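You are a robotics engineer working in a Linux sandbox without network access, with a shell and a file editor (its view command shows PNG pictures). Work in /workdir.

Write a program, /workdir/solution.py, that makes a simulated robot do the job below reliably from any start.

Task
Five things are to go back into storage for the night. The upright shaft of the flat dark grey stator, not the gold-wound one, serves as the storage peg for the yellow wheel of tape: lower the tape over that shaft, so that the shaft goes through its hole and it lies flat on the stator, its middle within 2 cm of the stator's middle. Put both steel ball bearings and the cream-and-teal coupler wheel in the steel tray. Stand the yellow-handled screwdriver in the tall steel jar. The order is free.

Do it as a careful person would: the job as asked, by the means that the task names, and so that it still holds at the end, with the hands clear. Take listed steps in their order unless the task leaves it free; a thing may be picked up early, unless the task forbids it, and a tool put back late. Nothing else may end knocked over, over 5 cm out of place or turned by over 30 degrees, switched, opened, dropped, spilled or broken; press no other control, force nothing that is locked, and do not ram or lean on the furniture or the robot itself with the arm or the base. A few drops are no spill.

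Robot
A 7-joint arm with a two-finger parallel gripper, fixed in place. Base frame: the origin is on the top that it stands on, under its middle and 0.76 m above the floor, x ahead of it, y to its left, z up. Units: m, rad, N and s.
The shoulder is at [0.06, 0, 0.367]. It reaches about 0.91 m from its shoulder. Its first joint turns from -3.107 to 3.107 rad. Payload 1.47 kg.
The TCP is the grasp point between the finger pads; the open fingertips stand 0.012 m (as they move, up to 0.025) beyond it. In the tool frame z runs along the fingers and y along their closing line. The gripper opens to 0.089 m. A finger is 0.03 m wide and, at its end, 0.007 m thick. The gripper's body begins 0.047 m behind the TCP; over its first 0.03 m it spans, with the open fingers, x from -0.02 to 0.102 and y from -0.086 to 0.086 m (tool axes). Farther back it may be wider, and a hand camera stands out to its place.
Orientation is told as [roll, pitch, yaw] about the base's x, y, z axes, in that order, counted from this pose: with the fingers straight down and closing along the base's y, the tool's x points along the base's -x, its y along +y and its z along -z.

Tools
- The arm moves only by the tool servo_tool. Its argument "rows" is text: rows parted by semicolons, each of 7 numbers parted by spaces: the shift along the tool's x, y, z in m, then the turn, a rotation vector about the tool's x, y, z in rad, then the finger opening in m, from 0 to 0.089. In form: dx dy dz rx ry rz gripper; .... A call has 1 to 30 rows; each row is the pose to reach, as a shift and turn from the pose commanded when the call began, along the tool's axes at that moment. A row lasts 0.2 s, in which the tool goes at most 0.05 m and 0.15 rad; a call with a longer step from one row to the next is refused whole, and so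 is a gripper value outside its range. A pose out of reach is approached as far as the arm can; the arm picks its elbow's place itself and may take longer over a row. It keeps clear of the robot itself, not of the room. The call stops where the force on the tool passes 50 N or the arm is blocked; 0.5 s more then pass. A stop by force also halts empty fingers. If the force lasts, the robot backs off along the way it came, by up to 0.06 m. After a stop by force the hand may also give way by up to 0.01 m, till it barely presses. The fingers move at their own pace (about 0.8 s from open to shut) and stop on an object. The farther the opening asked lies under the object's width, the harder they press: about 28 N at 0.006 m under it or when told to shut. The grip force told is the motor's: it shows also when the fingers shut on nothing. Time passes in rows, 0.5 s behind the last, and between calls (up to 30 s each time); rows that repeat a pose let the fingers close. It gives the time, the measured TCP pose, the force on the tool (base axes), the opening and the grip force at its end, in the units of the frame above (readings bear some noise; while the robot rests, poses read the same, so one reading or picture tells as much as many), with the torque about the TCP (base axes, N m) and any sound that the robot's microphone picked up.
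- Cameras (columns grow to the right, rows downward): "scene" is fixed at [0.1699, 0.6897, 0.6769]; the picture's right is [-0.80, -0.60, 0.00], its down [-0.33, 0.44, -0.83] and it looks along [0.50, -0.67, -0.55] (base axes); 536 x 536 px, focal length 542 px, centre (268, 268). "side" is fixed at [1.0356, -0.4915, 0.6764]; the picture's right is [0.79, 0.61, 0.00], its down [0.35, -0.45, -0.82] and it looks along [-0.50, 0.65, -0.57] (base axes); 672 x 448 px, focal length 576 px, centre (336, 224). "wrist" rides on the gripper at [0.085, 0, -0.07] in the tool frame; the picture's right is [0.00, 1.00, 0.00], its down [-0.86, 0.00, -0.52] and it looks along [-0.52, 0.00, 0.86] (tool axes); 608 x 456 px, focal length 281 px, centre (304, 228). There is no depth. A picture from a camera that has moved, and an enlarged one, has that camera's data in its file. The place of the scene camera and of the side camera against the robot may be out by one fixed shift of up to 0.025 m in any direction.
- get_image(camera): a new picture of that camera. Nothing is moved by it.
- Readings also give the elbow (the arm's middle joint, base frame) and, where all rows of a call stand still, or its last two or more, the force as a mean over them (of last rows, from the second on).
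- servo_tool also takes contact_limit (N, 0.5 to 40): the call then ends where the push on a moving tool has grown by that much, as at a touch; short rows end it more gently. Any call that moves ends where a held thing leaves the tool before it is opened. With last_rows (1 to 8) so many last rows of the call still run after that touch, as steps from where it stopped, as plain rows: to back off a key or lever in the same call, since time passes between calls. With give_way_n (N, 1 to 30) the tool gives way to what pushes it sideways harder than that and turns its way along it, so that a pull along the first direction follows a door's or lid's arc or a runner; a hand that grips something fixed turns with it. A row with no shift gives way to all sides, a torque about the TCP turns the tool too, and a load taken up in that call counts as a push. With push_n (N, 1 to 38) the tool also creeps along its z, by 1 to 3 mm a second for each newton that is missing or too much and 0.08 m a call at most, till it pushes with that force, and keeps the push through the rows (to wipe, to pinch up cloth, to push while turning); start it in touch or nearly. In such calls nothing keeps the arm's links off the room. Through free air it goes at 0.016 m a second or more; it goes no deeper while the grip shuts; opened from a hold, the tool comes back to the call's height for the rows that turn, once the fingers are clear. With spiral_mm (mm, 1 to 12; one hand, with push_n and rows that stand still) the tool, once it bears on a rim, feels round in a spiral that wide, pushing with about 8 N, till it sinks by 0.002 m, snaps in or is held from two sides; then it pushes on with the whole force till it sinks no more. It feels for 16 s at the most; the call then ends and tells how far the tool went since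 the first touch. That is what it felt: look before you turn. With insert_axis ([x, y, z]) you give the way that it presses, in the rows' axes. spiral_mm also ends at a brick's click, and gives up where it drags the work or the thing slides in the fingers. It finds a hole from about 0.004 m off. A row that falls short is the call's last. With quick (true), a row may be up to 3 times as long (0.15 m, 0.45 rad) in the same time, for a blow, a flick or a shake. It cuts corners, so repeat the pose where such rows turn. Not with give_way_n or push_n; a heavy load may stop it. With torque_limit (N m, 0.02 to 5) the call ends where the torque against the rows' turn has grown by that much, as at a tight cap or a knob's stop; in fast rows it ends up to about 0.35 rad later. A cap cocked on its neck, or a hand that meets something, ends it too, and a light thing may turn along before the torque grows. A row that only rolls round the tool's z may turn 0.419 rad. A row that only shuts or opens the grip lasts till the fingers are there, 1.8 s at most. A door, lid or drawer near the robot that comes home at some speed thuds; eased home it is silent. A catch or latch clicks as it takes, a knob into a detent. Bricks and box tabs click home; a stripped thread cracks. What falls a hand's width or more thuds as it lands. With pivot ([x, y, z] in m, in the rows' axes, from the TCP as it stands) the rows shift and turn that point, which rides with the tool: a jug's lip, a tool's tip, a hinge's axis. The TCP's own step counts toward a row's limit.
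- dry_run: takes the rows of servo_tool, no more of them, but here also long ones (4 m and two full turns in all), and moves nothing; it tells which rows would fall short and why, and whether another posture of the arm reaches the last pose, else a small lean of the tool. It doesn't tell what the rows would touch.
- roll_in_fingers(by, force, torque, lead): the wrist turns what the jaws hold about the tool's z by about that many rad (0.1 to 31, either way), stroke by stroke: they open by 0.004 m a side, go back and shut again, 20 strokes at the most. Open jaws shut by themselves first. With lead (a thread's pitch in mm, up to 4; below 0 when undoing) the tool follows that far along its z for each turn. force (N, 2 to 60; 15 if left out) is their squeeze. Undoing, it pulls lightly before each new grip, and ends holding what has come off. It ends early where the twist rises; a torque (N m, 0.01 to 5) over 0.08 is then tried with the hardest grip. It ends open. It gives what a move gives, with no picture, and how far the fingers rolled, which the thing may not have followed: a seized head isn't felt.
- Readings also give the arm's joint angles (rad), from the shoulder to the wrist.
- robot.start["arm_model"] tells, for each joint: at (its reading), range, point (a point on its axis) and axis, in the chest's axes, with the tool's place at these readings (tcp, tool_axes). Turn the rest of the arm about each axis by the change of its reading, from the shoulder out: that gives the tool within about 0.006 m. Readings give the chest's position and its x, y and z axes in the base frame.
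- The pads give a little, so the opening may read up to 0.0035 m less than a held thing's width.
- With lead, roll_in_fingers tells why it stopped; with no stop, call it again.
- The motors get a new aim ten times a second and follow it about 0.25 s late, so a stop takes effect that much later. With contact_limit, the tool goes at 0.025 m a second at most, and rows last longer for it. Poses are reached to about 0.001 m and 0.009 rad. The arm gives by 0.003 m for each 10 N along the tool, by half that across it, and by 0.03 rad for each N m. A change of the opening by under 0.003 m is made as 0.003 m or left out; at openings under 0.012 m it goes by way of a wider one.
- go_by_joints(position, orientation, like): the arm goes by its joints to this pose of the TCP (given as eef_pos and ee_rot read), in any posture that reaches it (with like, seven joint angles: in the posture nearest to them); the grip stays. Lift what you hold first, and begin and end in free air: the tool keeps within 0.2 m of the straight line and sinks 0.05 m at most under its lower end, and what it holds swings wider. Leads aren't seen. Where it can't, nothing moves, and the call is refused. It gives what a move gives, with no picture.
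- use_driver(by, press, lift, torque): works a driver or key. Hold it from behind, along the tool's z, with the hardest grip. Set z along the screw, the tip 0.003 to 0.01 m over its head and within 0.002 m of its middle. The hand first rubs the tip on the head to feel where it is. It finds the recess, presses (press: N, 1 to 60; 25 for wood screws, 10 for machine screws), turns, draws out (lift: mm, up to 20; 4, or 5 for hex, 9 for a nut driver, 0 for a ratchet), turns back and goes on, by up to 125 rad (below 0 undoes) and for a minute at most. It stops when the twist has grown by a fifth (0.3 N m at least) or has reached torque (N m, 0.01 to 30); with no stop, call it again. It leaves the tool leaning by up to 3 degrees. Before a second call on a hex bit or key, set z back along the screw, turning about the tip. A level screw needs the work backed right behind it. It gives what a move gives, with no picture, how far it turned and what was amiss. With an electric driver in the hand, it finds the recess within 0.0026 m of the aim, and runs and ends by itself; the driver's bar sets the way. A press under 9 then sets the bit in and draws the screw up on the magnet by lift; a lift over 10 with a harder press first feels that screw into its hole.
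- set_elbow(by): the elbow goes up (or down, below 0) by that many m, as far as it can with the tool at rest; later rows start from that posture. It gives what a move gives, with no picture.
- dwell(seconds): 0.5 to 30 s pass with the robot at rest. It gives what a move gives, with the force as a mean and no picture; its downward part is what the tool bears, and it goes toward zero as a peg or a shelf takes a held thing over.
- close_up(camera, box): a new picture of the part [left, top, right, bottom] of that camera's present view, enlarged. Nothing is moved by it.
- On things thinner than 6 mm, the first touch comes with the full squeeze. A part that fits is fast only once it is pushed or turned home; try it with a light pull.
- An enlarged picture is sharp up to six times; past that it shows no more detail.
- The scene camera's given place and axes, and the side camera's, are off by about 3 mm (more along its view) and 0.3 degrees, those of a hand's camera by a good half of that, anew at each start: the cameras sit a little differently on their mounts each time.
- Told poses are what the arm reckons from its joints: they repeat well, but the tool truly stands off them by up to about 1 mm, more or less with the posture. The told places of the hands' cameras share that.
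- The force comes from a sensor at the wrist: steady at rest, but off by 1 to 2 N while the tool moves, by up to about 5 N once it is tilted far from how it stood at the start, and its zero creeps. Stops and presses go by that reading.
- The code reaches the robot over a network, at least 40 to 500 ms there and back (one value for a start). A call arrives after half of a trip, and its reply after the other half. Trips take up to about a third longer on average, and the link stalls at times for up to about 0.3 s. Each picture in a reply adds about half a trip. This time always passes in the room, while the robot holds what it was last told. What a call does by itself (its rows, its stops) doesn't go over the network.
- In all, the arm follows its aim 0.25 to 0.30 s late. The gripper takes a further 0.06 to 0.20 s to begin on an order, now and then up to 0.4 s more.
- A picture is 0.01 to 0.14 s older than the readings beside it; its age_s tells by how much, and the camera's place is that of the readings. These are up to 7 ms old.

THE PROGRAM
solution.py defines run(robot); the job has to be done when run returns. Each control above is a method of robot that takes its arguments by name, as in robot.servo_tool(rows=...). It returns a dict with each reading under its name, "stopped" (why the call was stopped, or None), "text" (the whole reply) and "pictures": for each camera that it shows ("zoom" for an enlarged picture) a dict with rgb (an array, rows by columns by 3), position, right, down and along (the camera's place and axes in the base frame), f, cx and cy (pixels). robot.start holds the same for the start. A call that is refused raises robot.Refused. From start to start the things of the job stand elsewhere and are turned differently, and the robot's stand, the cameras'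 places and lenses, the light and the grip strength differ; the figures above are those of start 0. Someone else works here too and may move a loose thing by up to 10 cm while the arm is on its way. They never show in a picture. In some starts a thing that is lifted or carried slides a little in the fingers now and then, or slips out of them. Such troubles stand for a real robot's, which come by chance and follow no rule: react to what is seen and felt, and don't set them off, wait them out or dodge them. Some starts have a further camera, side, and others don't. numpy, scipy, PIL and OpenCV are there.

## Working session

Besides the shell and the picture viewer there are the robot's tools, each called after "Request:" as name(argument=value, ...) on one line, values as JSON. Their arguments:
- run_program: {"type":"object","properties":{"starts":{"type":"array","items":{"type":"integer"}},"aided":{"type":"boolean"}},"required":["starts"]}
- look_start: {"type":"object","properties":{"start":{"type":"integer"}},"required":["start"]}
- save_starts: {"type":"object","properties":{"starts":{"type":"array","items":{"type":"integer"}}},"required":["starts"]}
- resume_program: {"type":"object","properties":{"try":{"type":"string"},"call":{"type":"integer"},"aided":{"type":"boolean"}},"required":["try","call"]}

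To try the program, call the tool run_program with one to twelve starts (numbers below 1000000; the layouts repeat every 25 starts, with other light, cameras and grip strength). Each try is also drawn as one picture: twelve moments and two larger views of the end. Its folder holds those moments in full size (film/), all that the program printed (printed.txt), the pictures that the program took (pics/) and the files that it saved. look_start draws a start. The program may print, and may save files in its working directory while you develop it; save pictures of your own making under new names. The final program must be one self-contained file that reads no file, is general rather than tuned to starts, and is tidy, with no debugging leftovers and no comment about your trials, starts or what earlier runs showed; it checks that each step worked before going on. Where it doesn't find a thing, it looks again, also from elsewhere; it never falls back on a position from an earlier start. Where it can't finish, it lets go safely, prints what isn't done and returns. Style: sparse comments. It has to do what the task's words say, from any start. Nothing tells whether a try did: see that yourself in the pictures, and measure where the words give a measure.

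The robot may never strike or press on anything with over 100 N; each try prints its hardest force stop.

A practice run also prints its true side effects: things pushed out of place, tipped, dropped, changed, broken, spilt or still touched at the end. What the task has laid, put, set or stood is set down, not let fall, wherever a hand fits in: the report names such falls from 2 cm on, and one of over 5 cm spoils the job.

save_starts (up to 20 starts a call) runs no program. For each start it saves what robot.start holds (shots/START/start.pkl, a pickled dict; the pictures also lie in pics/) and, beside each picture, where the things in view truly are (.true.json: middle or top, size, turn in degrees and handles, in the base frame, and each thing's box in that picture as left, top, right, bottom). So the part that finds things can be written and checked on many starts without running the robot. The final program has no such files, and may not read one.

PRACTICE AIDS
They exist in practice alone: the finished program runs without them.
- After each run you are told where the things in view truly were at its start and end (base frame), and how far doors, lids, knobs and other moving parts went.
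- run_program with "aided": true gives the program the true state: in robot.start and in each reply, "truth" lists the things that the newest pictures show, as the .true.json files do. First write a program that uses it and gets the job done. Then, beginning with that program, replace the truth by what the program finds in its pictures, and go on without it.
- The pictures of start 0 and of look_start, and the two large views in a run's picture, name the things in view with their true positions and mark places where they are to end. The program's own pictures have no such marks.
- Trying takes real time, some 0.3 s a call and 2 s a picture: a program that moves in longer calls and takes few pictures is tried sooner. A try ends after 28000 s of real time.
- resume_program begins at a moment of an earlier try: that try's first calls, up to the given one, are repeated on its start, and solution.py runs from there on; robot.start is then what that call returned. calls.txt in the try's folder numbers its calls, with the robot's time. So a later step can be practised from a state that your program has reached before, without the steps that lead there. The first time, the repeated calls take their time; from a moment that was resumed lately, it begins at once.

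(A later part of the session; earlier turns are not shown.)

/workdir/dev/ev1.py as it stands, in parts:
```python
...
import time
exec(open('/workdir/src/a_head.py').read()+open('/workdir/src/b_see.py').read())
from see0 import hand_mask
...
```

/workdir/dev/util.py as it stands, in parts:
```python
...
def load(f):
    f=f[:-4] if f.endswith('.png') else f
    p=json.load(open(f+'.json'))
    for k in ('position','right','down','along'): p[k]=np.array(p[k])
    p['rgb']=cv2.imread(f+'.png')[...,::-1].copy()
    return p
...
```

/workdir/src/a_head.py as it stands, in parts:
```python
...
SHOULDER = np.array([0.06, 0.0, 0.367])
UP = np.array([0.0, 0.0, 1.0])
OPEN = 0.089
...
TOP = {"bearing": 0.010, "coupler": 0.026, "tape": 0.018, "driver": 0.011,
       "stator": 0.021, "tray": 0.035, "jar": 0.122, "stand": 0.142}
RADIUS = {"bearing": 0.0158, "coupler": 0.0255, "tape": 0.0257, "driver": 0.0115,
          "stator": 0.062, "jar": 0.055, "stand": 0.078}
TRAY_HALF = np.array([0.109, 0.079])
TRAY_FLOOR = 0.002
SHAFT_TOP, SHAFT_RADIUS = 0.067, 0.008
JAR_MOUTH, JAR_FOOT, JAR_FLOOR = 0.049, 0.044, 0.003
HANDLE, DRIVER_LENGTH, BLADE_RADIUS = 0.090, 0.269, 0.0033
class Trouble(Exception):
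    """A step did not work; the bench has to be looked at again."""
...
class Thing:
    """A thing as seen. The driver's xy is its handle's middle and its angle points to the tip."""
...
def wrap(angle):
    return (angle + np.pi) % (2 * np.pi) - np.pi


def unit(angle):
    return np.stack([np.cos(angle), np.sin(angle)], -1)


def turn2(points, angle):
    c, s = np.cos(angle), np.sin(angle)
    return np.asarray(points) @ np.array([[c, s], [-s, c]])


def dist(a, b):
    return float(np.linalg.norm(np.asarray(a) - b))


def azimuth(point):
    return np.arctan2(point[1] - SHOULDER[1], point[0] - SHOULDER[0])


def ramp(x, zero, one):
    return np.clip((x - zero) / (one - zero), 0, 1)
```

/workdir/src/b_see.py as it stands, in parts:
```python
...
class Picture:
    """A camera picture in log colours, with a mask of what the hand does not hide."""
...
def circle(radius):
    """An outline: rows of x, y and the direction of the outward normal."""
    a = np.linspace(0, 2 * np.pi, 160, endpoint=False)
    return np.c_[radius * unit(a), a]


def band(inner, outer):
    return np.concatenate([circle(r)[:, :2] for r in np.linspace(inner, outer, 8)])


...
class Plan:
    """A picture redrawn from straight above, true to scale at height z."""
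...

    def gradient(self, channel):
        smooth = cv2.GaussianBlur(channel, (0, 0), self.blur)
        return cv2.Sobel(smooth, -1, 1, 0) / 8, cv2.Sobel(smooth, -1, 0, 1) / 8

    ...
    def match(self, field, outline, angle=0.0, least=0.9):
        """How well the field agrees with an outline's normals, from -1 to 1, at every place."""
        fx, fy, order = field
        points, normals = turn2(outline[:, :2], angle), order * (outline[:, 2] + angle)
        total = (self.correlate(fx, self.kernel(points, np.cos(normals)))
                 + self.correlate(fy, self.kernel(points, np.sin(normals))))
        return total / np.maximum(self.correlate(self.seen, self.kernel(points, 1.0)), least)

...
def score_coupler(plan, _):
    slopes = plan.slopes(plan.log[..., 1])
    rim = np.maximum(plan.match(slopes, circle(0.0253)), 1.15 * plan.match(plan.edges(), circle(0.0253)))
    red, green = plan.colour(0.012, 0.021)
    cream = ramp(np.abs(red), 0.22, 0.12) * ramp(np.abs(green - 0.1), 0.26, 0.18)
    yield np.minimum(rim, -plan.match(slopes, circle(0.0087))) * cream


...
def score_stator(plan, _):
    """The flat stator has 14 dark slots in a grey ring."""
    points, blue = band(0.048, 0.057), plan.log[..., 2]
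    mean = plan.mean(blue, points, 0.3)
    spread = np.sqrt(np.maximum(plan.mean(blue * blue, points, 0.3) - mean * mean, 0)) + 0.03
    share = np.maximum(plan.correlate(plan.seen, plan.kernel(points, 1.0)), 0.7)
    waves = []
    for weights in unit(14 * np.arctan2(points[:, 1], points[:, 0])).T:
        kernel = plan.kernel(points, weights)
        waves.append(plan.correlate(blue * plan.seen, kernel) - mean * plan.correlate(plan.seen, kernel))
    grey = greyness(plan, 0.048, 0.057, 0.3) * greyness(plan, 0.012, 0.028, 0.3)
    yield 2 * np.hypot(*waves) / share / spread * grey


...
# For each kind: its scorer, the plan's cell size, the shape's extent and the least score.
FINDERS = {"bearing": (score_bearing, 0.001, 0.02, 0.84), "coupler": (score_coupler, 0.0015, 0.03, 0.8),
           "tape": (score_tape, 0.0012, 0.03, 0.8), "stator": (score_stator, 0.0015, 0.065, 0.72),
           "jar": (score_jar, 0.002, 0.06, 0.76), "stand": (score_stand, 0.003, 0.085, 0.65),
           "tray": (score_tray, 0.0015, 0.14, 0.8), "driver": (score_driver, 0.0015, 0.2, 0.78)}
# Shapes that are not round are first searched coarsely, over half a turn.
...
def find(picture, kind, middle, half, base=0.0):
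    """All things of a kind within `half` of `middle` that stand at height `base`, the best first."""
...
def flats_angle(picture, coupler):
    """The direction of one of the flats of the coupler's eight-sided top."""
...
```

```bash
cd /workdir; python3 - <<'E'
s=open('src/b_see.py').read()
s=s.replace('''    def gradient(self''','''    def spread(self, channel, points):
        mean = self.mean(channel, points, 0.2)
        return np.sqrt(np.maximum(self.mean(channel * channel, points, 0.2) - mean * mean, 0))

    def gradient(self''')
s=s.replace('''    yield np.minimum(rim, -plan.match(slopes, circle(0.0087))) * cream''','''    plain = ramp(plan.spread(plan.log[..., 1], band(0.012, 0.021)), 0.22, 0.12)
    yield np.minimum(rim, -plan.match(slopes, circle(0.0087))) * cream * plain''')
s=s.replace('''    mean = plan.mean(blue, points, 0.3)
    spread = np.sqrt(np.maximum(plan.mean(blue * blue, points, 0.3) - mean * mean, 0)) + 0.03
''','''    mean, spread = plan.mean(blue, points, 0.2), plan.spread(blue, points) + 0.03
''')
s=s.replace('(score_coupler, 0.0015, 0.03, 0.8)','(score_coupler, 0.0015, 0.03, 0.68)').replace('(score_driver, 0.0015, 0.2, 0.78)','(score_driver, 0.0015, 0.2, 0.8)')
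s+='''
def clutter_points(picture, middle):
    """Places near `middle` that look neither like the wooden top nor like the yellow mat."""
    plan = Plan(picture, 0.004, middle, 0.07, 0.002)
    red, green = plan.log[..., 0] - plan.log[..., 1], plan.log[..., 1] - plan.log[..., 2]
    bare = (red > 0.07) & (red < 0.5) & (green > 0.0)
    rows, cols = np.nonzero(~bare & (plan.seen > 0))
    return plan.origin + np.c_[cols, rows] * plan.cell

'''
open('src/b_see.py','w').write(s)
E
cat > src/c_arm.py <<'E'

# ---------------------------------------------------------------- the hand and its room
# A pose is x, y, z, heading, tilt, spin. With no tilt the fingers point down and the hand camera stands out
# toward the heading; tilt swings the fingers toward the heading; spin rolls the hand about its own axis.

def frame(pose):
    return Rotation.from_euler("ZYZ", [pose[3], -pose[4], -pose[5]]).as_matrix() @ np.diag([1.0, -1.0, -1.0])


def pose_at(point, heading, tilt=0.0, spin=0.0):
    """The heading is kept within half a turn of straight outward, where the last joint has its range."""
    outward = azimuth(point)
    return np.r_[point, outward + wrap(heading - outward), tilt, spin]


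def tilted_pose(point, axes):
    heading, tilt, spin = Rotation.from_matrix(axes @ np.diag([1.0, -1.0, -1.0])).as_euler("ZYZ")
    return pose_at(point, heading + np.pi, tilt, wrap(np.pi - spin))


def raised(pose, by):
    return pose + [0, 0, by, 0, 0, 0]


def to_world(pose, points):
    return np.asarray(points) @ frame(pose).T + pose[:3]


def to_tool(pose, points):
    return (np.asarray(points) - pose[:3]) @ frame(pose)


def stretch(pose):
    """How far the wrist's centre is from the shoulder; the arm is straight at 0.649."""
    along = frame(pose)[:, 2]
    way = pose[:3] - 0.2467 * along - SHOULDER
    return np.hypot(way @ along, dist(way, (way @ along) * along) - 0.076)


def in_reach(pose):
    return 0.19 < stretch(pose) < 0.636


def fingertip(opening):
    """How far the fingertips stand beyond the TCP: they swing on 55 mm links."""
    return np.sqrt(0.055 ** 2 - (opening / 2 - 0.009) ** 2) - 0.030


def hand_boxes(opening):
    tip, inner = fingertip(opening), opening / 2
    boxes = [((-0.022, 0.022), (-0.052, 0.052), (-0.09, -0.047)), ((-0.04, 0.04), (-0.052, 0.052), (-0.16, -0.09)),
             ((-0.057, -0.025), (-0.02, 0.02), (-0.11, -0.068)), ((0.04, 0.105), (-0.015, 0.015), (-0.11, -0.06)),
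             ((-0.046, 0.046), (-0.046, 0.046), (-0.29, -0.16))]
    for side, (thick, back, front) in product((-1, 1), ((0.007, 0.018, 0.0), (0.014, 0.04, 0.018),
                                                        (0.03, 0.056, 0.04), (0.043, 0.085, 0.056))):
        boxes.append(((-0.015, 0.015), (side * inner, side * (inner + thick)), (tip - back, tip - front)))
    return boxes


def hand_points(opening):
    """Points on the hand's surface in the tool frame, closer together on the fingers."""
    points = []
    for box in hand_boxes(opening):
        step = 0.011 if box[2][1] > -0.04 else 0.025
        spans = [np.linspace(a, b, int(abs(b - a) / step) + 2) for a, b in box]
        points += [p for p in product(*spans) if any(v in ends for v, ends in zip(p, box))]
    return np.array(points)


def hand_shadow(opening):
    """Corners of the parts of the hand that its camera sees, in the tool frame."""
    boxes = hand_boxes(opening)
    grow = np.array([[-1, 1], [-1, 1], [-1, 1]]) * 0.001
    return [np.array(list(product(*(np.sort(box) + grow)))) for box in boxes[:1] + boxes[5:]]


def block(xy, radius, top, half=(0.0, 0.0), angle=0.0):
    """An obstacle standing on the bench: a box with rounded corners."""
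    return np.r_[xy, angle, half, radius, top]


ROBOT_BLOCKS = [block((-0.03, 0.043), 0.003, 0.102, (0.17, 0.172)), block(SHOULDER[:2], 0.065, 0.45)]


def blocks_of(thing):
    xy, angle = thing.xy, thing.angle
    if thing.kind == "tray":
        hx, hy = TRAY_HALF - 0.002
        return [block(xy + turn2(at, angle), 0.004, thing.top, half, angle)
                for at, half in (((0, hy), (hx, 0)), ((0, -hy), (hx, 0)), ((hx, 0), (0, hy)), ((-hx, 0), (0, hy)))]
    if thing.kind == "driver":
        return [block(xy, RADIUS["driver"], 0.024, (0.036, 0), angle),
                block(xy + 0.134 * unit(angle), 0.004, 0.013, (0.09, 0), angle)]
    if thing.kind == "stator":
        return [block(xy, RADIUS["stator"], 0.025), block(xy, SHAFT_RADIUS, SHAFT_TOP)]
    if thing.kind == "stand":
        return [block(xy, RADIUS["stand"] + 0.003, 0.155)]
    return [block(xy, RADIUS[thing.kind], thing.top)]


def clearance(points, blocks):
    """The least distance from world points to the obstacles, up to 5 cm."""
    least = 0.05
    low, high = points.min(0), points.max(0)
    for x, y, angle, hx, hy, radius, top in blocks:
        span = np.hypot(hx, hy) + radius + least
        if low[2] > top + least or x + span < low[0] or x - span > high[0] or y + span < low[1] or y - span > high[1]:
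            continue
        local = np.maximum(np.abs(turn2(points[:, :2] - (x, y), -angle)) - (hx, hy), 0)
        beside, above = np.hypot(*local.T) - radius, points[:, 2] - top
        outside = np.hypot(np.maximum(beside, 0), np.maximum(above, 0))
        least = min(least, (outside + np.minimum(np.maximum(beside, above), 0)).min())
    return least


def between(start, end, step, turn):
    """Poses on the way from start to end, the start left out."""
    way = end - start
    count = max(1, int(np.ceil(max(np.linalg.norm(way[:3]) / step, np.abs(way[3:]).sum() / turn))))
    return [start + way * (i + 1) / count for i in range(count)]


class Arm:
    """Sends poses to the robot and keeps track of the commanded one."""

    def __init__(self, robot):
        self.robot, self.opening = robot, OPEN
        self.read(robot.start)
        self.point, self.axes = self.told_point, self.told_axes
        self.pose = pose_at(self.point, np.arctan2(self.axes[1, 0], self.axes[0, 0]))

    def read(self, reply):
        self.reply, self.gap = reply, reply["finger_gap"]
        self.told_point = np.array(reply["eef_pos"])
        self.told_axes = Rotation.from_euler("xyz", reply["ee_rot"]).as_matrix() @ np.diag([-1.0, 1.0, -1.0])

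    def rows(self, poses):
        rows = [np.r_[(pose[:3] - self.point) @ self.axes,
                      Rotation.from_matrix(self.axes.T @ frame(pose)).as_rotvec(), self.opening] for pose in poses]
        return "; ".join(" ".join(f"{value:.5f}" for value in row) for row in rows)

    def settle(self, poses):
        """Take the commanded pose from the rows, or from the readings where the arm did not get there."""
        def miss(pose):
            turn = Rotation.from_matrix(frame(pose).T @ self.told_axes).magnitude()
            return max(dist(pose[:3], self.told_point), 0.15 * turn)

        self.pose = min(poses, key=miss).copy() if self.reply["stopped"] or miss(poses[-1]) > 0.004 else poses[-1].copy()
        self.point, self.axes = self.pose[:3].copy(), frame(self.pose)
        if miss(self.pose) > 0.003:
            self.axes = self.told_axes
        if self.reply["stopped"] or dist(self.point, self.told_point) > 0.0025:
            self.point = self.pose[:3] = self.told_point
        return not self.reply["stopped"] and miss(poses[-1]) < 0.008

    def follow(self, waypoints, step=0.04, **options):
        """Go through the waypoints, resting for a row at each; true if the last one was reached."""
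        poses, start = [], self.pose
        for waypoint in waypoints:
            leg = between(start, waypoint, step, 0.13)
            if len(leg) > 2:
                leg = [(2 * start + leg[0]) / 3] + leg[:-1] + [(leg[-2] + 2 * leg[-1]) / 3, leg[-1]]
            poses, start = poses + poses[-1:] + leg, waypoint
        while poses:
            count = 1
            while count < min(30, len(poses)) and np.abs(poses[count][3:] - self.pose[3:]).sum() < 2.9:
                count += 1
            call, poses, begun = poses[:count], poses[count:], self.pose
            self.read(self.robot.servo_tool(rows=self.rows(call), **options))
            if not self.settle([begun] + call):
                return False
        return True

    def move(self, *waypoints, step=0.04):
        if not self.follow(waypoints, step):
            raise Trouble(self.reply["stopped"] or "the arm fell short")

    def feel(self, goal, force=3.0):
        """Go slowly toward a pose; true if something was touched on the way."""
        self.follow([goal], step=0.004, contact_limit=force)
        return "force" in (self.reply["stopped"] or "")

    def grip(self, opening):
        self.opening = float(np.clip(opening, 0, OPEN))
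        self.read(self.robot.servo_tool(rows=f"0 0 0 0 0 0 {self.opening:.4f}"))

    def can_reach(self, waypoints):
        poses = [pose for a, b in zip([self.pose] + waypoints, waypoints) for pose in between(a, b, 0.3, 0.8)]
        return "would fall short: row" not in self.robot.dry_run(rows=self.rows(poses[:30]))["text"]

    def jump(self, pose):
        """Go by the joints into a posture with the elbow up and the last joint mid-range."""
        orientation = Rotation.from_matrix(frame(pose) @ np.diag([-1.0, 1.0, -1.0])).as_euler("xyz")
        like = [float(azimuth(pose)), -0.3, 0.0, 1.8, 0.0, 1.0, 0.0]
        self.read(self.robot.go_by_joints(position=pose[:3].tolist(), orientation=orientation.tolist(), like=like))
        if not self.settle([pose]):
            raise Trouble("the arm did not get into its working posture")

    def look(self, hidden=()):
        data = self.robot.get_image(camera="wrist")["pictures"]["wrist"]
        parts = hand_shadow(self.gap) + list(hidden)
        return Picture(data, [part @ self.told_axes.T + self.told_point for part in parts])

E
cat > src/d_job.py <<'E'

# ---------------------------------------------------------------- the job

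COUNT = {"bearing": 2, "coupler": 1, "tape": 1, "driver": 1, "stator": 1, "tray": 1, "jar": 1, "stand": 1}
NAMES = {"bearing": "a ball bearing", "coupler": "the coupler", "tape": "the tape", "driver": "the screwdriver"}
WIDTH = {"bearing": 0.0315, "coupler": 0.049, "tape": 0.0515, "driver": 0.022}
# How high above a thing's foot the fingertips stay.
TIP_HEIGHT = {"bearing": 0.002, "coupler": 0.009, "tape": 0.006, "driver": 0.002}
SWINGS = np.arange(-2.7, 2.71, 0.1)


@dataclass
class Load:
    """A thing in the fingers: its foot (the driver's tip) and the way up from there, in the tool frame."""
    kind: str
    foot: np.ndarray
    axis: np.ndarray

    def points(self):
        if self.kind == "driver":
            return self.foot + np.linspace(0, DRIVER_LENGTH, 28)[:, None] * self.axis
        across = np.array([0.0, 1.0, 0.0])
        ring = RADIUS[self.kind] * unit(np.arange(16) * np.pi / 8) @ [across, np.cross(across, self.axis)]
        return self.foot + np.r_[ring, ring + TOP[self.kind] * self.axis]


class Job:
    def __init__(self, robot):
        self.robot, self.arm = robot, Arm(robot)
        self.things, self.load, self.standing = [], None, None
        self.direction = None

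    # ------------------------------------------------------------ what is where

    def all(self, kind):
        return [thing for thing in self.things if thing.kind == kind]

    def one(self, kind):
        return next(iter(self.all(kind)), None)

    def blocks(self, without=None):
        blocks = ROBOT_BLOCKS + [b for thing in self.things if thing is not without for b in blocks_of(thing)]
        if self.standing is not None:
            blocks.append(block(self.standing[:2], 0.045, self.standing[2] + 0.05))
        return blocks

    def stored(self, thing):
        if thing.kind == "tape":
            stator = self.one("stator")
            return stator is not None and thing.base > 0.01 and dist(thing.xy, stator.xy) < 0.015
        tray = self.one("tray")
        return (thing.kind != "driver" and tray is not None
                and bool(np.all(np.abs(turn2(thing.xy - tray.xy, -tray.angle)) < TRAY_HALF - 0.012)))

    def undone(self):
        kinds = [kind for kind in ("coupler", "tape", "bearing")
                 for _ in range(COUNT[kind] - sum(map(self.stored, self.all(kind))))]
        return kinds + ["driver"] * (self.standing is None)

    def station(self, swing, out, height, tilt):
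        heading = self.direction + swing
        return pose_at(np.r_[SHOULDER[:2] + out * unit(heading), height], heading, tilt)

    def unfold(self):
        """Find where the work lies from the fixed cameras and bring the hand over it."""
        pictures = [Picture(data) for name, data in self.robot.start["pictures"].items() if name != "wrist"]
        seen = [thing for picture in pictures for kind in ("coupler", "tape", "stator")
                for thing in find(picture, kind, np.array([0.4, 0.0]), 0.75)[:1]]
        self.direction = float(np.median([azimuth(thing.xy) for thing in seen])) - 0.1
        self.arm.move(np.r_[SHOULDER[:2] + 0.35 * unit(azimuth(self.arm.pose)), 0.43, self.arm.pose[3:]])
        self.arm.jump(self.station(0, 0.42, 0.36, 0.3))

    def survey(self):
        stations = [self.station(0, *s) for s in ((0.42, 0.36, 0.3), (0.58, 0.34, 0.55), (0.74, 0.34, 0.7))]
        if dist(self.arm.point, stations[-1][:3]) < dist(self.arm.point, stations[0][:3]):
            stations.reverse()
        sightings = []
        for station in stations:
            self.travel(station)
            picture = self.arm.look()
            sightings += [t for kind in COUNT for t in find(picture, kind, picture.position, 0.42)]
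        things = []
        for kind, count in COUNT.items():
            kept = []
            for thing in sorted((t for t in sightings if t.kind == kind), key=lambda t: -t.score):
                if all(dist(thing.xy, other.xy) > 0.025 for other in kept):
                    kept.append(thing)
            things += kept[:count]
        self.things = things
        say("survey", things)

    # ------------------------------------------------------------ moving about

    def body(self):
        points = hand_points(max(self.arm.gap, self.arm.opening))
        return np.r_[points, self.load.points()] if self.load else points

    def route(self, start, goal, without=None):
        """The lowest way to a pose that clears everything: up, across and down."""
        body, blocks = self.body(), self.blocks(without)
        low, high = sorted((start[2], goal[2]))
        for height in [None] + list(high + np.arange(0, 0.3, 0.02)):
            ends = [start, goal] if height is None else [raised(p, height - p[2]) for p in (start, goal)]
            if height is None and low < 0.09:
                continue
            across = [ends[0]] + between(*ends, 0.015, 0.1)
            if all(clearance(to_world(pose, body), blocks) > 0.009 for pose in across):
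                waypoints = [b for a, b in zip([start] + ends, ends + [goal]) if dist(a, b) > 1e-6]
                return waypoints or [goal]
        raise Trouble("no free way for the hand")

    def travel(self, goal, without=None):
        self.arm.move(*self.route(self.arm.pose, goal, without))

    # ------------------------------------------------------------ picking up

    def grasp_pose(self, thing, heading, tilt):
        height = thing.base + TIP_HEIGHT[thing.kind] + 0.015 * abs(np.sin(tilt))
        pose = pose_at(np.r_[thing.xy, height], heading, tilt)
        pose[:2] += max(thing.top - 0.003 - height, 0) * np.tan(tilt) * unit(heading)
        pose[:3] -= fingertip(WIDTH[thing.kind] - 0.002) * frame(pose)[:, 2]
        return pose

    def plan_grasp(self, thing, clutter=np.zeros((0, 2)), flats=None):
        """The pose and the opening that leave the most room round the hand."""
        outward, width, blocks = azimuth(thing.xy), WIDTH[thing.kind], self.blocks(thing)
        headings, tilts = outward + SWINGS, (0, 0.12, -0.12, 0.24, -0.24, 0.36)
        if thing.kind == "driver":
            headings, tilts = [thing.angle + np.pi], (0, 0.1, -0.1)
        elif flats is not None:
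            headings = [h for h in flats + np.arange(8) * np.pi / 4 if abs(wrap(h - outward)) < 2.8]
        clutter = clutter[np.linalg.norm(clutter - thing.xy, axis=1) > RADIUS[thing.kind] + 0.004] - thing.xy
        options = []
        for spare in (0.02, 0.012):
            points = hand_points(width + spare)
            for heading, tilt in product(headings, tilts):
                pose = self.grasp_pose(thing, heading, tilt)
                if not (in_reach(pose) and in_reach(raised(pose, 0.09))):
                    continue
                room = clearance(to_world(pose, points), blocks)
                along, across = np.abs(turn2(clutter, -heading)).T
                under = np.sum((along < 0.018) & (across < (width + spare) / 2 + 0.012))
                cost = (3 * ramp(room, 0.018, 0.0) + 3 * abs(tilt) + 0.25 * abs(pose[3] - outward)
                        + 0.3 * abs(pose[3] - self.arm.pose[3]) * (len(clutter) > 0)
                        + min(under / 30, 1.5) + 0.6 * (spare < 0.02) + 0.5 * ramp(stretch(pose), 0.62, 0.636))
                if room > 0.002:
                    options.append((cost, pose, width + spare))
        if not options:
            raise Trouble(f"no room to grip {NAMES[thing.kind]}")
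        return min(options, key=lambda option: option[0])[1:]

    def see_again(self, thing, half):
        """Look at a thing from where the hand is; correct its place and return the picture."""
        picture = self.arm.look()
        others = [other for other in self.all(thing.kind) if other is not thing]
        found = [t for t in find(picture, thing.kind, thing.xy, half, thing.base)
                 if all(dist(t.xy, other.xy) > 0.015 for other in others)]
        say("see", thing, found)
        if not found:
            raise Trouble(f"the {thing.kind} is not where it was")
        best = min(found, key=lambda t: dist(t.xy, thing.xy))
        thing.xy, thing.angle = best.xy, best.angle
        return picture

    def pick(self, thing):
        arm, kind = self.arm, thing.kind
        for _ in range(4):
            pose, opening = self.plan_grasp(thing)
            arm.opening = OPEN
            self.travel(raised(pose, 0.1))
            before = thing.xy
            picture = self.see_again(thing, 0.13)
            if dist(before, thing.xy) < 0.02:
                break
        else:
            raise Trouble(f"{NAMES[kind]} does not stay in place")
        flats = flats_angle(picture, thing) if kind == "coupler" else None
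        pose, arm.opening = self.plan_grasp(thing, clutter_points(picture, thing.xy), flats)
        say("grasp", pose, arm.opening)
        self.travel(raised(pose, TOP[kind] + 0.02), thing)
        self.see_again(thing, 0.01)
        pose = self.grasp_pose(thing, pose[3], pose[4])
        arm.move(raised(pose, TOP[kind] + 0.006))
        if arm.feel(pose) and arm.pose[2] > pose[2] + 0.003:
            raise Trouble(f"the fingers met something beside {NAMES[kind]}")
        arm.grip(WIDTH[kind] - 0.012)
        if kind == "driver":
            tip = np.r_[thing.xy + (DRIVER_LENGTH - HANDLE / 2) * unit(thing.angle), 0.004]
            axis = np.r_[thing.xy, thing.top] - tip
            foot, axis = to_tool(arm.pose, tip), axis @ frame(arm.pose) / np.linalg.norm(axis)
        else:
            foot, axis = to_tool(arm.pose, np.r_[thing.xy, thing.base]), UP @ frame(arm.pose)
        self.load = Load(kind, foot * [1, 0, 1], axis)
        self.things.remove(thing)
        self.check_grip()
        arm.look()

    def check_grip(self):
        if not -0.007 < self.arm.gap - WIDTH[self.load.kind] < 0.005:
            raise Trouble(f"{NAMES[self.load.kind]} is not in the fingers")

    # ------------------------------------------------------------ setting down

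    def holding_pose(self, foot, heading, tilt):
        """The pose that puts the load's foot on a point."""
        pose = pose_at(foot, heading, tilt)
        pose[:3] -= frame(pose) @ self.load.foot
        return pose

    def level_tilt(self):
        return float(np.arctan2(self.load.axis[0], -self.load.axis[2]))

    def carry(self, goal):
        """Lift the load just over the tray's rim and take it to a pose."""
        lowest = to_world(self.arm.pose, self.load.points())[:, 2].min()
        lifted = raised(self.arm.pose, max(0.0, 0.046 - lowest))
        self.arm.move(lifted, *self.route(lifted, goal), step=0.03)
        self.check_grip()

    def release(self, spare=0.014):
        self.arm.grip(WIDTH[self.load.kind] + spare)
        self.load = None

    def plan_tray_spot(self):
        tray, kind, level = self.one("tray"), self.load.kind, self.level_tilt()
        radius, others = RADIUS[kind], [t for t in self.things if t.kind in WIDTH]
        spots = []
        for local in product(*(np.linspace(-1, 1, n) * (half - radius - 0.014) for n, half in zip((11, 7), TRAY_HALF))):
            xy = tray.xy + turn2(local, tray.angle)
            apart = min([dist(xy, t.xy) - radius - RADIUS[t.kind] for t in others] + [1.0])
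            wall = np.min(TRAY_HALF - np.abs(local)) - radius
            if apart > 0.008:
                spots.append((ramp(apart, 0.03, 0.0) + ramp(wall, 0.028, 0.01) + 2 * dist(xy, SHOULDER[:2]), xy))
        options = []
        for (cost, xy), swing, lean in product(spots, SWINGS[::3], (0, 0.1, -0.1, 0.2, -0.2, 0.3, 0.4)):
            heading = azimuth(xy) + swing
            options.append((cost + 3 * abs(lean) + 0.2 * abs(heading - self.arm.pose[3]), xy, heading, lean))
        points, blocks = hand_points(WIDTH[kind] + 0.014), self.blocks()
        for _, xy, heading, lean in sorted(options, key=lambda option: option[0]):
            pose = self.holding_pose(np.r_[xy, TRAY_FLOOR + radius * abs(np.sin(lean))], heading, level + lean)
            if in_reach(pose) and in_reach(raised(pose, 0.1)) and clearance(to_world(pose, points), blocks) > 0.008:
                return pose, xy
        raise Trouble("no free spot in the tray")

    def put_in_tray(self):
        arm, kind = self.arm, self.load.kind
        pose, xy = self.plan_tray_spot()
        say("spot", pose)
        self.carry(raised(pose, 0.046))
        picture = arm.look([self.load.points()])
        say("tray", self.one("tray"), find(picture, "tray", self.one("tray").xy, 0.02))
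        arm.move(raised(pose, 0.016))
        if not arm.feel(raised(pose, -0.012)):
            raise Trouble("the tray's floor was not felt")
        say("touch", arm.pose[2] - pose[2])
        self.check_grip()
        self.release()
        arm.move(raised(arm.pose, 0.09))
        thing = Thing(kind, xy, base=TRAY_FLOOR)
        self.things.append(thing)
        say("after", thing, find(arm.look(), kind, xy, 0.03, TRAY_FLOOR))

    def plan_over_shaft(self):
        stator, points, blocks = self.one("stator"), hand_points(WIDTH["tape"] + 0.014), self.blocks(self.one("stator"))
        options = []
        for swing in SWINGS:
            pose = self.holding_pose(np.r_[stator.xy, stator.top], azimuth(stator.xy) + swing, self.level_tilt())
            room = clearance(to_world(pose, points), blocks)
            if room > 0.004 and in_reach(pose) and in_reach(raised(pose, 0.1)):
                options.append((3 * ramp(room, 0.02, 0.0) + 0.3 * abs(pose[3] - self.arm.pose[3]) + 0.2 * abs(swing), pose))
        if not options:
            raise Trouble("no room over the stator")
        return min(options, key=lambda option: option[0])[1]

    def put_on_shaft(self):
        arm, stator = self.arm, self.one("stator")
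        over = SHAFT_TOP + 0.012 - stator.top
        pose = self.plan_over_shaft()
        self.carry(raised(pose, over) - np.r_[0.035 * unit(pose[3]), np.zeros(4)])
        self.see_again(stator, 0.12)
        pose = self.holding_pose(np.r_[stator.xy, stator.top], pose[3], self.level_tilt())
        arm.move(raised(pose, over))
        arm.look()
        if not arm.feel(raised(pose, -0.012), 2.5) or arm.pose[2] > pose[2] + 0.012:
            raise Trouble("the tape did not go down the shaft")
        say("touch", arm.pose[2] - pose[2])
        self.check_grip()
        self.release()
        arm.move(raised(arm.pose, 0.09))
        thing = Thing("tape", stator.xy, base=stator.top)
        self.things.append(thing)
        say("after", thing, find(arm.look(), "tape", thing.xy, 0.03, thing.base))

    def driver_pose(self, tip, side, toward, lean):
        """The pose that holds the driver with its tip on a point, leaning toward a direction."""
        up = np.r_[np.sin(lean) * unit(toward), np.cos(lean)]
        ahead = np.r_[unit(toward + side * np.pi / 2), 0]
        across = np.array([0.0, 1.0, 0.0])
        held = np.array([self.load.axis, across, np.cross(self.load.axis, across)])
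        axes = np.array([up, np.cross(ahead, up), ahead]).T @ held
        return tilted_pose(tip - axes @ self.load.foot, axes)

    def plan_jar(self):
        """Poses that bring the tip over the jar, onto its floor, and then lean the driver on the rim."""
        jar, blocks = self.one("jar"), self.blocks()
        points, outward = hand_points(WIDTH["driver"] + 0.03), azimuth(jar.xy)
        rest = np.arctan2(JAR_FOOT + JAR_MOUTH - 0.014, jar.top - JAR_FLOOR)
        options = []
        for side, swing in product((1, -1), np.arange(-0.3, 1.3, 0.1)):
            toward = outward - side * (np.pi / 2 + swing)
            steps = ((0.0, jar.top + 0.018, 0.35), (0.02, JAR_FLOOR, 0.35), (JAR_FOOT - 0.006, JAR_FLOOR + 0.002, rest))
            poses = [self.driver_pose(np.r_[jar.xy - back * unit(toward), z], side, toward, lean) for back, z, lean in steps]
            room = min(clearance(to_world(pose, points), blocks) for pose in poses)
            far = max(map(stretch, poses))
            if room > 0.006 and far < 0.636:
                options.append((2 * ramp(room, 0.03, 0.0) + 0.5 * abs(swing) + ramp(far, 0.59, 0.636) + 0.2 * (side < 0), poses))
        if not options:
            raise Trouble("the jar is out of reach")
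        return min(options, key=lambda option: option[0])[1]

    def put_in_jar(self):
        arm, jar = self.arm, self.one("jar")
        entry, floor, rest = self.plan_jar()
        say("jar poses", entry, floor, rest)
        arm.move(raised(arm.pose, 0.06), step=0.03)
        arm.look()
        view = pose_at(np.r_[jar.xy - 0.2 * unit(azimuth(jar.xy)), 0.25], azimuth(jar.xy), 0.9)
        self.travel(view)
        self.see_again(jar, 0.12)
        entry, floor, rest = self.plan_jar()
        self.travel(entry)
        self.check_grip()
        arm.look(), self.robot.get_image(camera="scene")
        arm.move(floor + 0.2 * (entry - floor), step=0.02)
        touched = arm.feel(raised(floor, -0.012))
        say("touch", touched, arm.pose[2] - floor[2])
        self.robot.get_image(camera="scene")
        rest = raised(rest, arm.pose[2] - floor[2])
        arm.move(raised(arm.pose, 0.002), rest, step=0.012)
        self.robot.get_image(camera="scene")
        self.release(0.03)
        self.robot.get_image(camera="scene")
        self.standing = arm.pose[:3].copy()
        arm.move(arm.pose - np.r_[0.07 * frame(arm.pose)[:, 2], np.zeros(3)], step=0.02)
        arm.look()

    def work(self):
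        self.unfold()
        self.survey()
        for kind in ("coupler", "tape", "bearing", "bearing", "driver"):
            try:
                thing = next(t for t in self.all(kind) if not self.stored(t))
                self.pick(thing)
                {"tape": self.put_on_shaft, "driver": self.put_in_jar}.get(kind, self.put_in_tray)()
            except (Trouble, StopIteration) as trouble:
                say("TROUBLE", kind, trouble)
                self.arm.look()
                self.arm.grip(OPEN)
                self.load = None
                self.arm.move(raised(self.arm.pose, 0.08))
                self.arm.look()
        self.arm.opening = OPEN
        self.survey()


def run(robot):
    Job(robot).work()
E
cat > dev/debug.py <<'E'


# ---- development only
import pickle, traceback
_LINES = []
def _fmt(x):
    if isinstance(x, Thing): return "%s(%.4f,%.4f a%.2f s%.2f b%.3f)" % (x.kind, *x.xy, x.angle, x.score, x.base)
    if isinstance(x, (list, tuple)): return "[" + " ".join(map(_fmt, x)) + "]"
    if isinstance(x, np.ndarray): return str(np.round(x, 4).tolist())
    if isinstance(x, float): return "%.4f" % x
    return str(x)
def say(*a): _LINES.append(" ".join(map(_fmt, a)))
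class _Recorder:
    def __init__(s, robot):
        s.robot, s.start, s.Refused, s.log, s.n, s.last = robot, robot.start, robot.Refused, [], 0, robot.start
    def __getattr__(s, name):
        def call(**kw):
            o = getattr(s.robot, name)(**kw); s.n += 1
            if "eef_pos" in o:
                s.last = o
                say(" #%d" % s.n, name[:5], "t", o["time_s"], o["eef_pos"], "F", o["wrist_force"], "gap", o["finger_gap"], "%.0fN" % o["gripper_force"], "q", np.round(o["joint angles"], 1), "ez %.2f" % o["elbow"][2], (o["stopped"] or "")[:150], *[l for l in o["text"].split("\n") if "sound" in l or "heard" in l or "short" in l])
            else: say(" #%d" % s.n, name, kw.get("camera", ""), o["text"][:200] if name == "dry_run" else "")
            for c, p in o.get("pictures", {}).items():
                s.log.append(dict(n=s.n, cam=c, pic={k: (v if k != "rgb" else cv2.imencode(".png", v)[1]) for k, v in p.items()}, truth=o.get("truth"), state={k: s.last[k] for k in ("eef_pos", "ee_rot", "finger_gap")}))
            return o
        return call
_run = run
def run(robot):
    rec = _Recorder(robot)
    try: _run(rec)
    except Exception: say(traceback.format_exc()); print(_LINES[-1][-600:])
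    finally:
        open("log.txt", "w").write("\n".join(_LINES) + "\n")
        pickle.dump(rec.log, open("log.pkl", "wb"))
        for l in _LINES:
            if l.startswith("TROUBLE"): print(l[:160])
E
cat > dev/build.sh <<'E'
#!/bin/bash
cd /workdir
cat src/a_head.py src/b_see.py src/c_arm.py src/d_job.py > solution.py
if [ "$1" = final ]; then sed -i -E '/^\s*say\(/d' solution.py; else cat dev/debug.py >> solution.py; fi
python3 -c "import solution" && rm -rf __pycache__
E
chmod +x dev/build.sh; dev/build.sh; python3 - <<'E'
import sys; sys.path.insert(0,'/workdir')
from solution import *
p=np.array([0.8,0.1,0.2,0.4,1.5,-0.6]); print(tilted_pose(p[:3],frame(p)), len(hand_points(0.05)))
E
```

```text
[ 0.8  0.1  0.2  0.4  1.5 -0.6] 706
```

Request:
run_program(starts=[0], aided=true)

```text
start 0: the program ran to its end; ended at 165 s after 99 calls; force stops 0; side effects: none; picture: runs/007_start0/film.png
truly, at the start (base frame, m): insulating tape roll middle [0.717, 0.129, 0.009], turned -71.0 degrees; half-stripped stator middle [0.54, 0.284, 0.013], turned 8.0 degrees; ball bearing middle [0.569, 0.166, 0.005], turned -114.0 degrees; steel parts tray middle [0.77, -0.01, 0.018], turned 90.0 degrees; ball bearing middle [0.405, 0.128, 0.005], turned -16.0 degrees; mixer coupler middle [0.61, 0.09, 0.013], turned -118.0 degrees; yellow screwdriver middle [0.383, 0.036, 0.008], turned 70.0 degrees; steel mixer jar middle [0.903, 0.18, 0.061], turned 6.0 degrees; blue pipe stand middle [0.735, 0.338, 0.048], turned 0.0 degrees
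truly, at the end (base frame, m): insulating tape roll middle [0.54, 0.282, 0.034], turned -75.0 degrees; half-stripped stator middle [0.54, 0.284, 0.013], turned 8.0 degrees; ball bearing middle [0.8, -0.025, 0.009], turned -119.0 degrees; steel parts tray middle [0.77, -0.01, 0.018], turned 90.0 degrees; ball bearing middle [0.768, 0.022, 0.009], turned -20.0 degrees; mixer coupler middle [0.712, -0.021, 0.017], turned -114.0 degrees; yellow screwdriver middle [0.9, 0.14, 0.113], turned 82.0 degrees; steel mixer jar middle [0.903, 0.18, 0.061], turned 6.0 degrees; blue pipe stand middle [0.735, 0.338, 0.048], turned 0.0 degrees; test probe middle [0.416, 0.168, 0.003], turned 90.0 degrees; test probe middle [0.423, 0.188, 0.003], turned 90.0 degrees; stator shaft middle [0.54, 0.284, 0.046], slid to 0.0 (shut 0.0, open 0.01); test lead middle [0.36, 0.288, 0.028]; test lead middle [0.369, 0.298, 0.03]
truly, parts that move: stator shaft slides from 0 (shut) to 10 (open) mm: 0 at the start, 0 to 0 on the way, 0 at the end; blue motor shaft turns from 0 (shut) to 360 (open) degrees: -0 at the start, -0 to -0 on the way, -0 at the end
```

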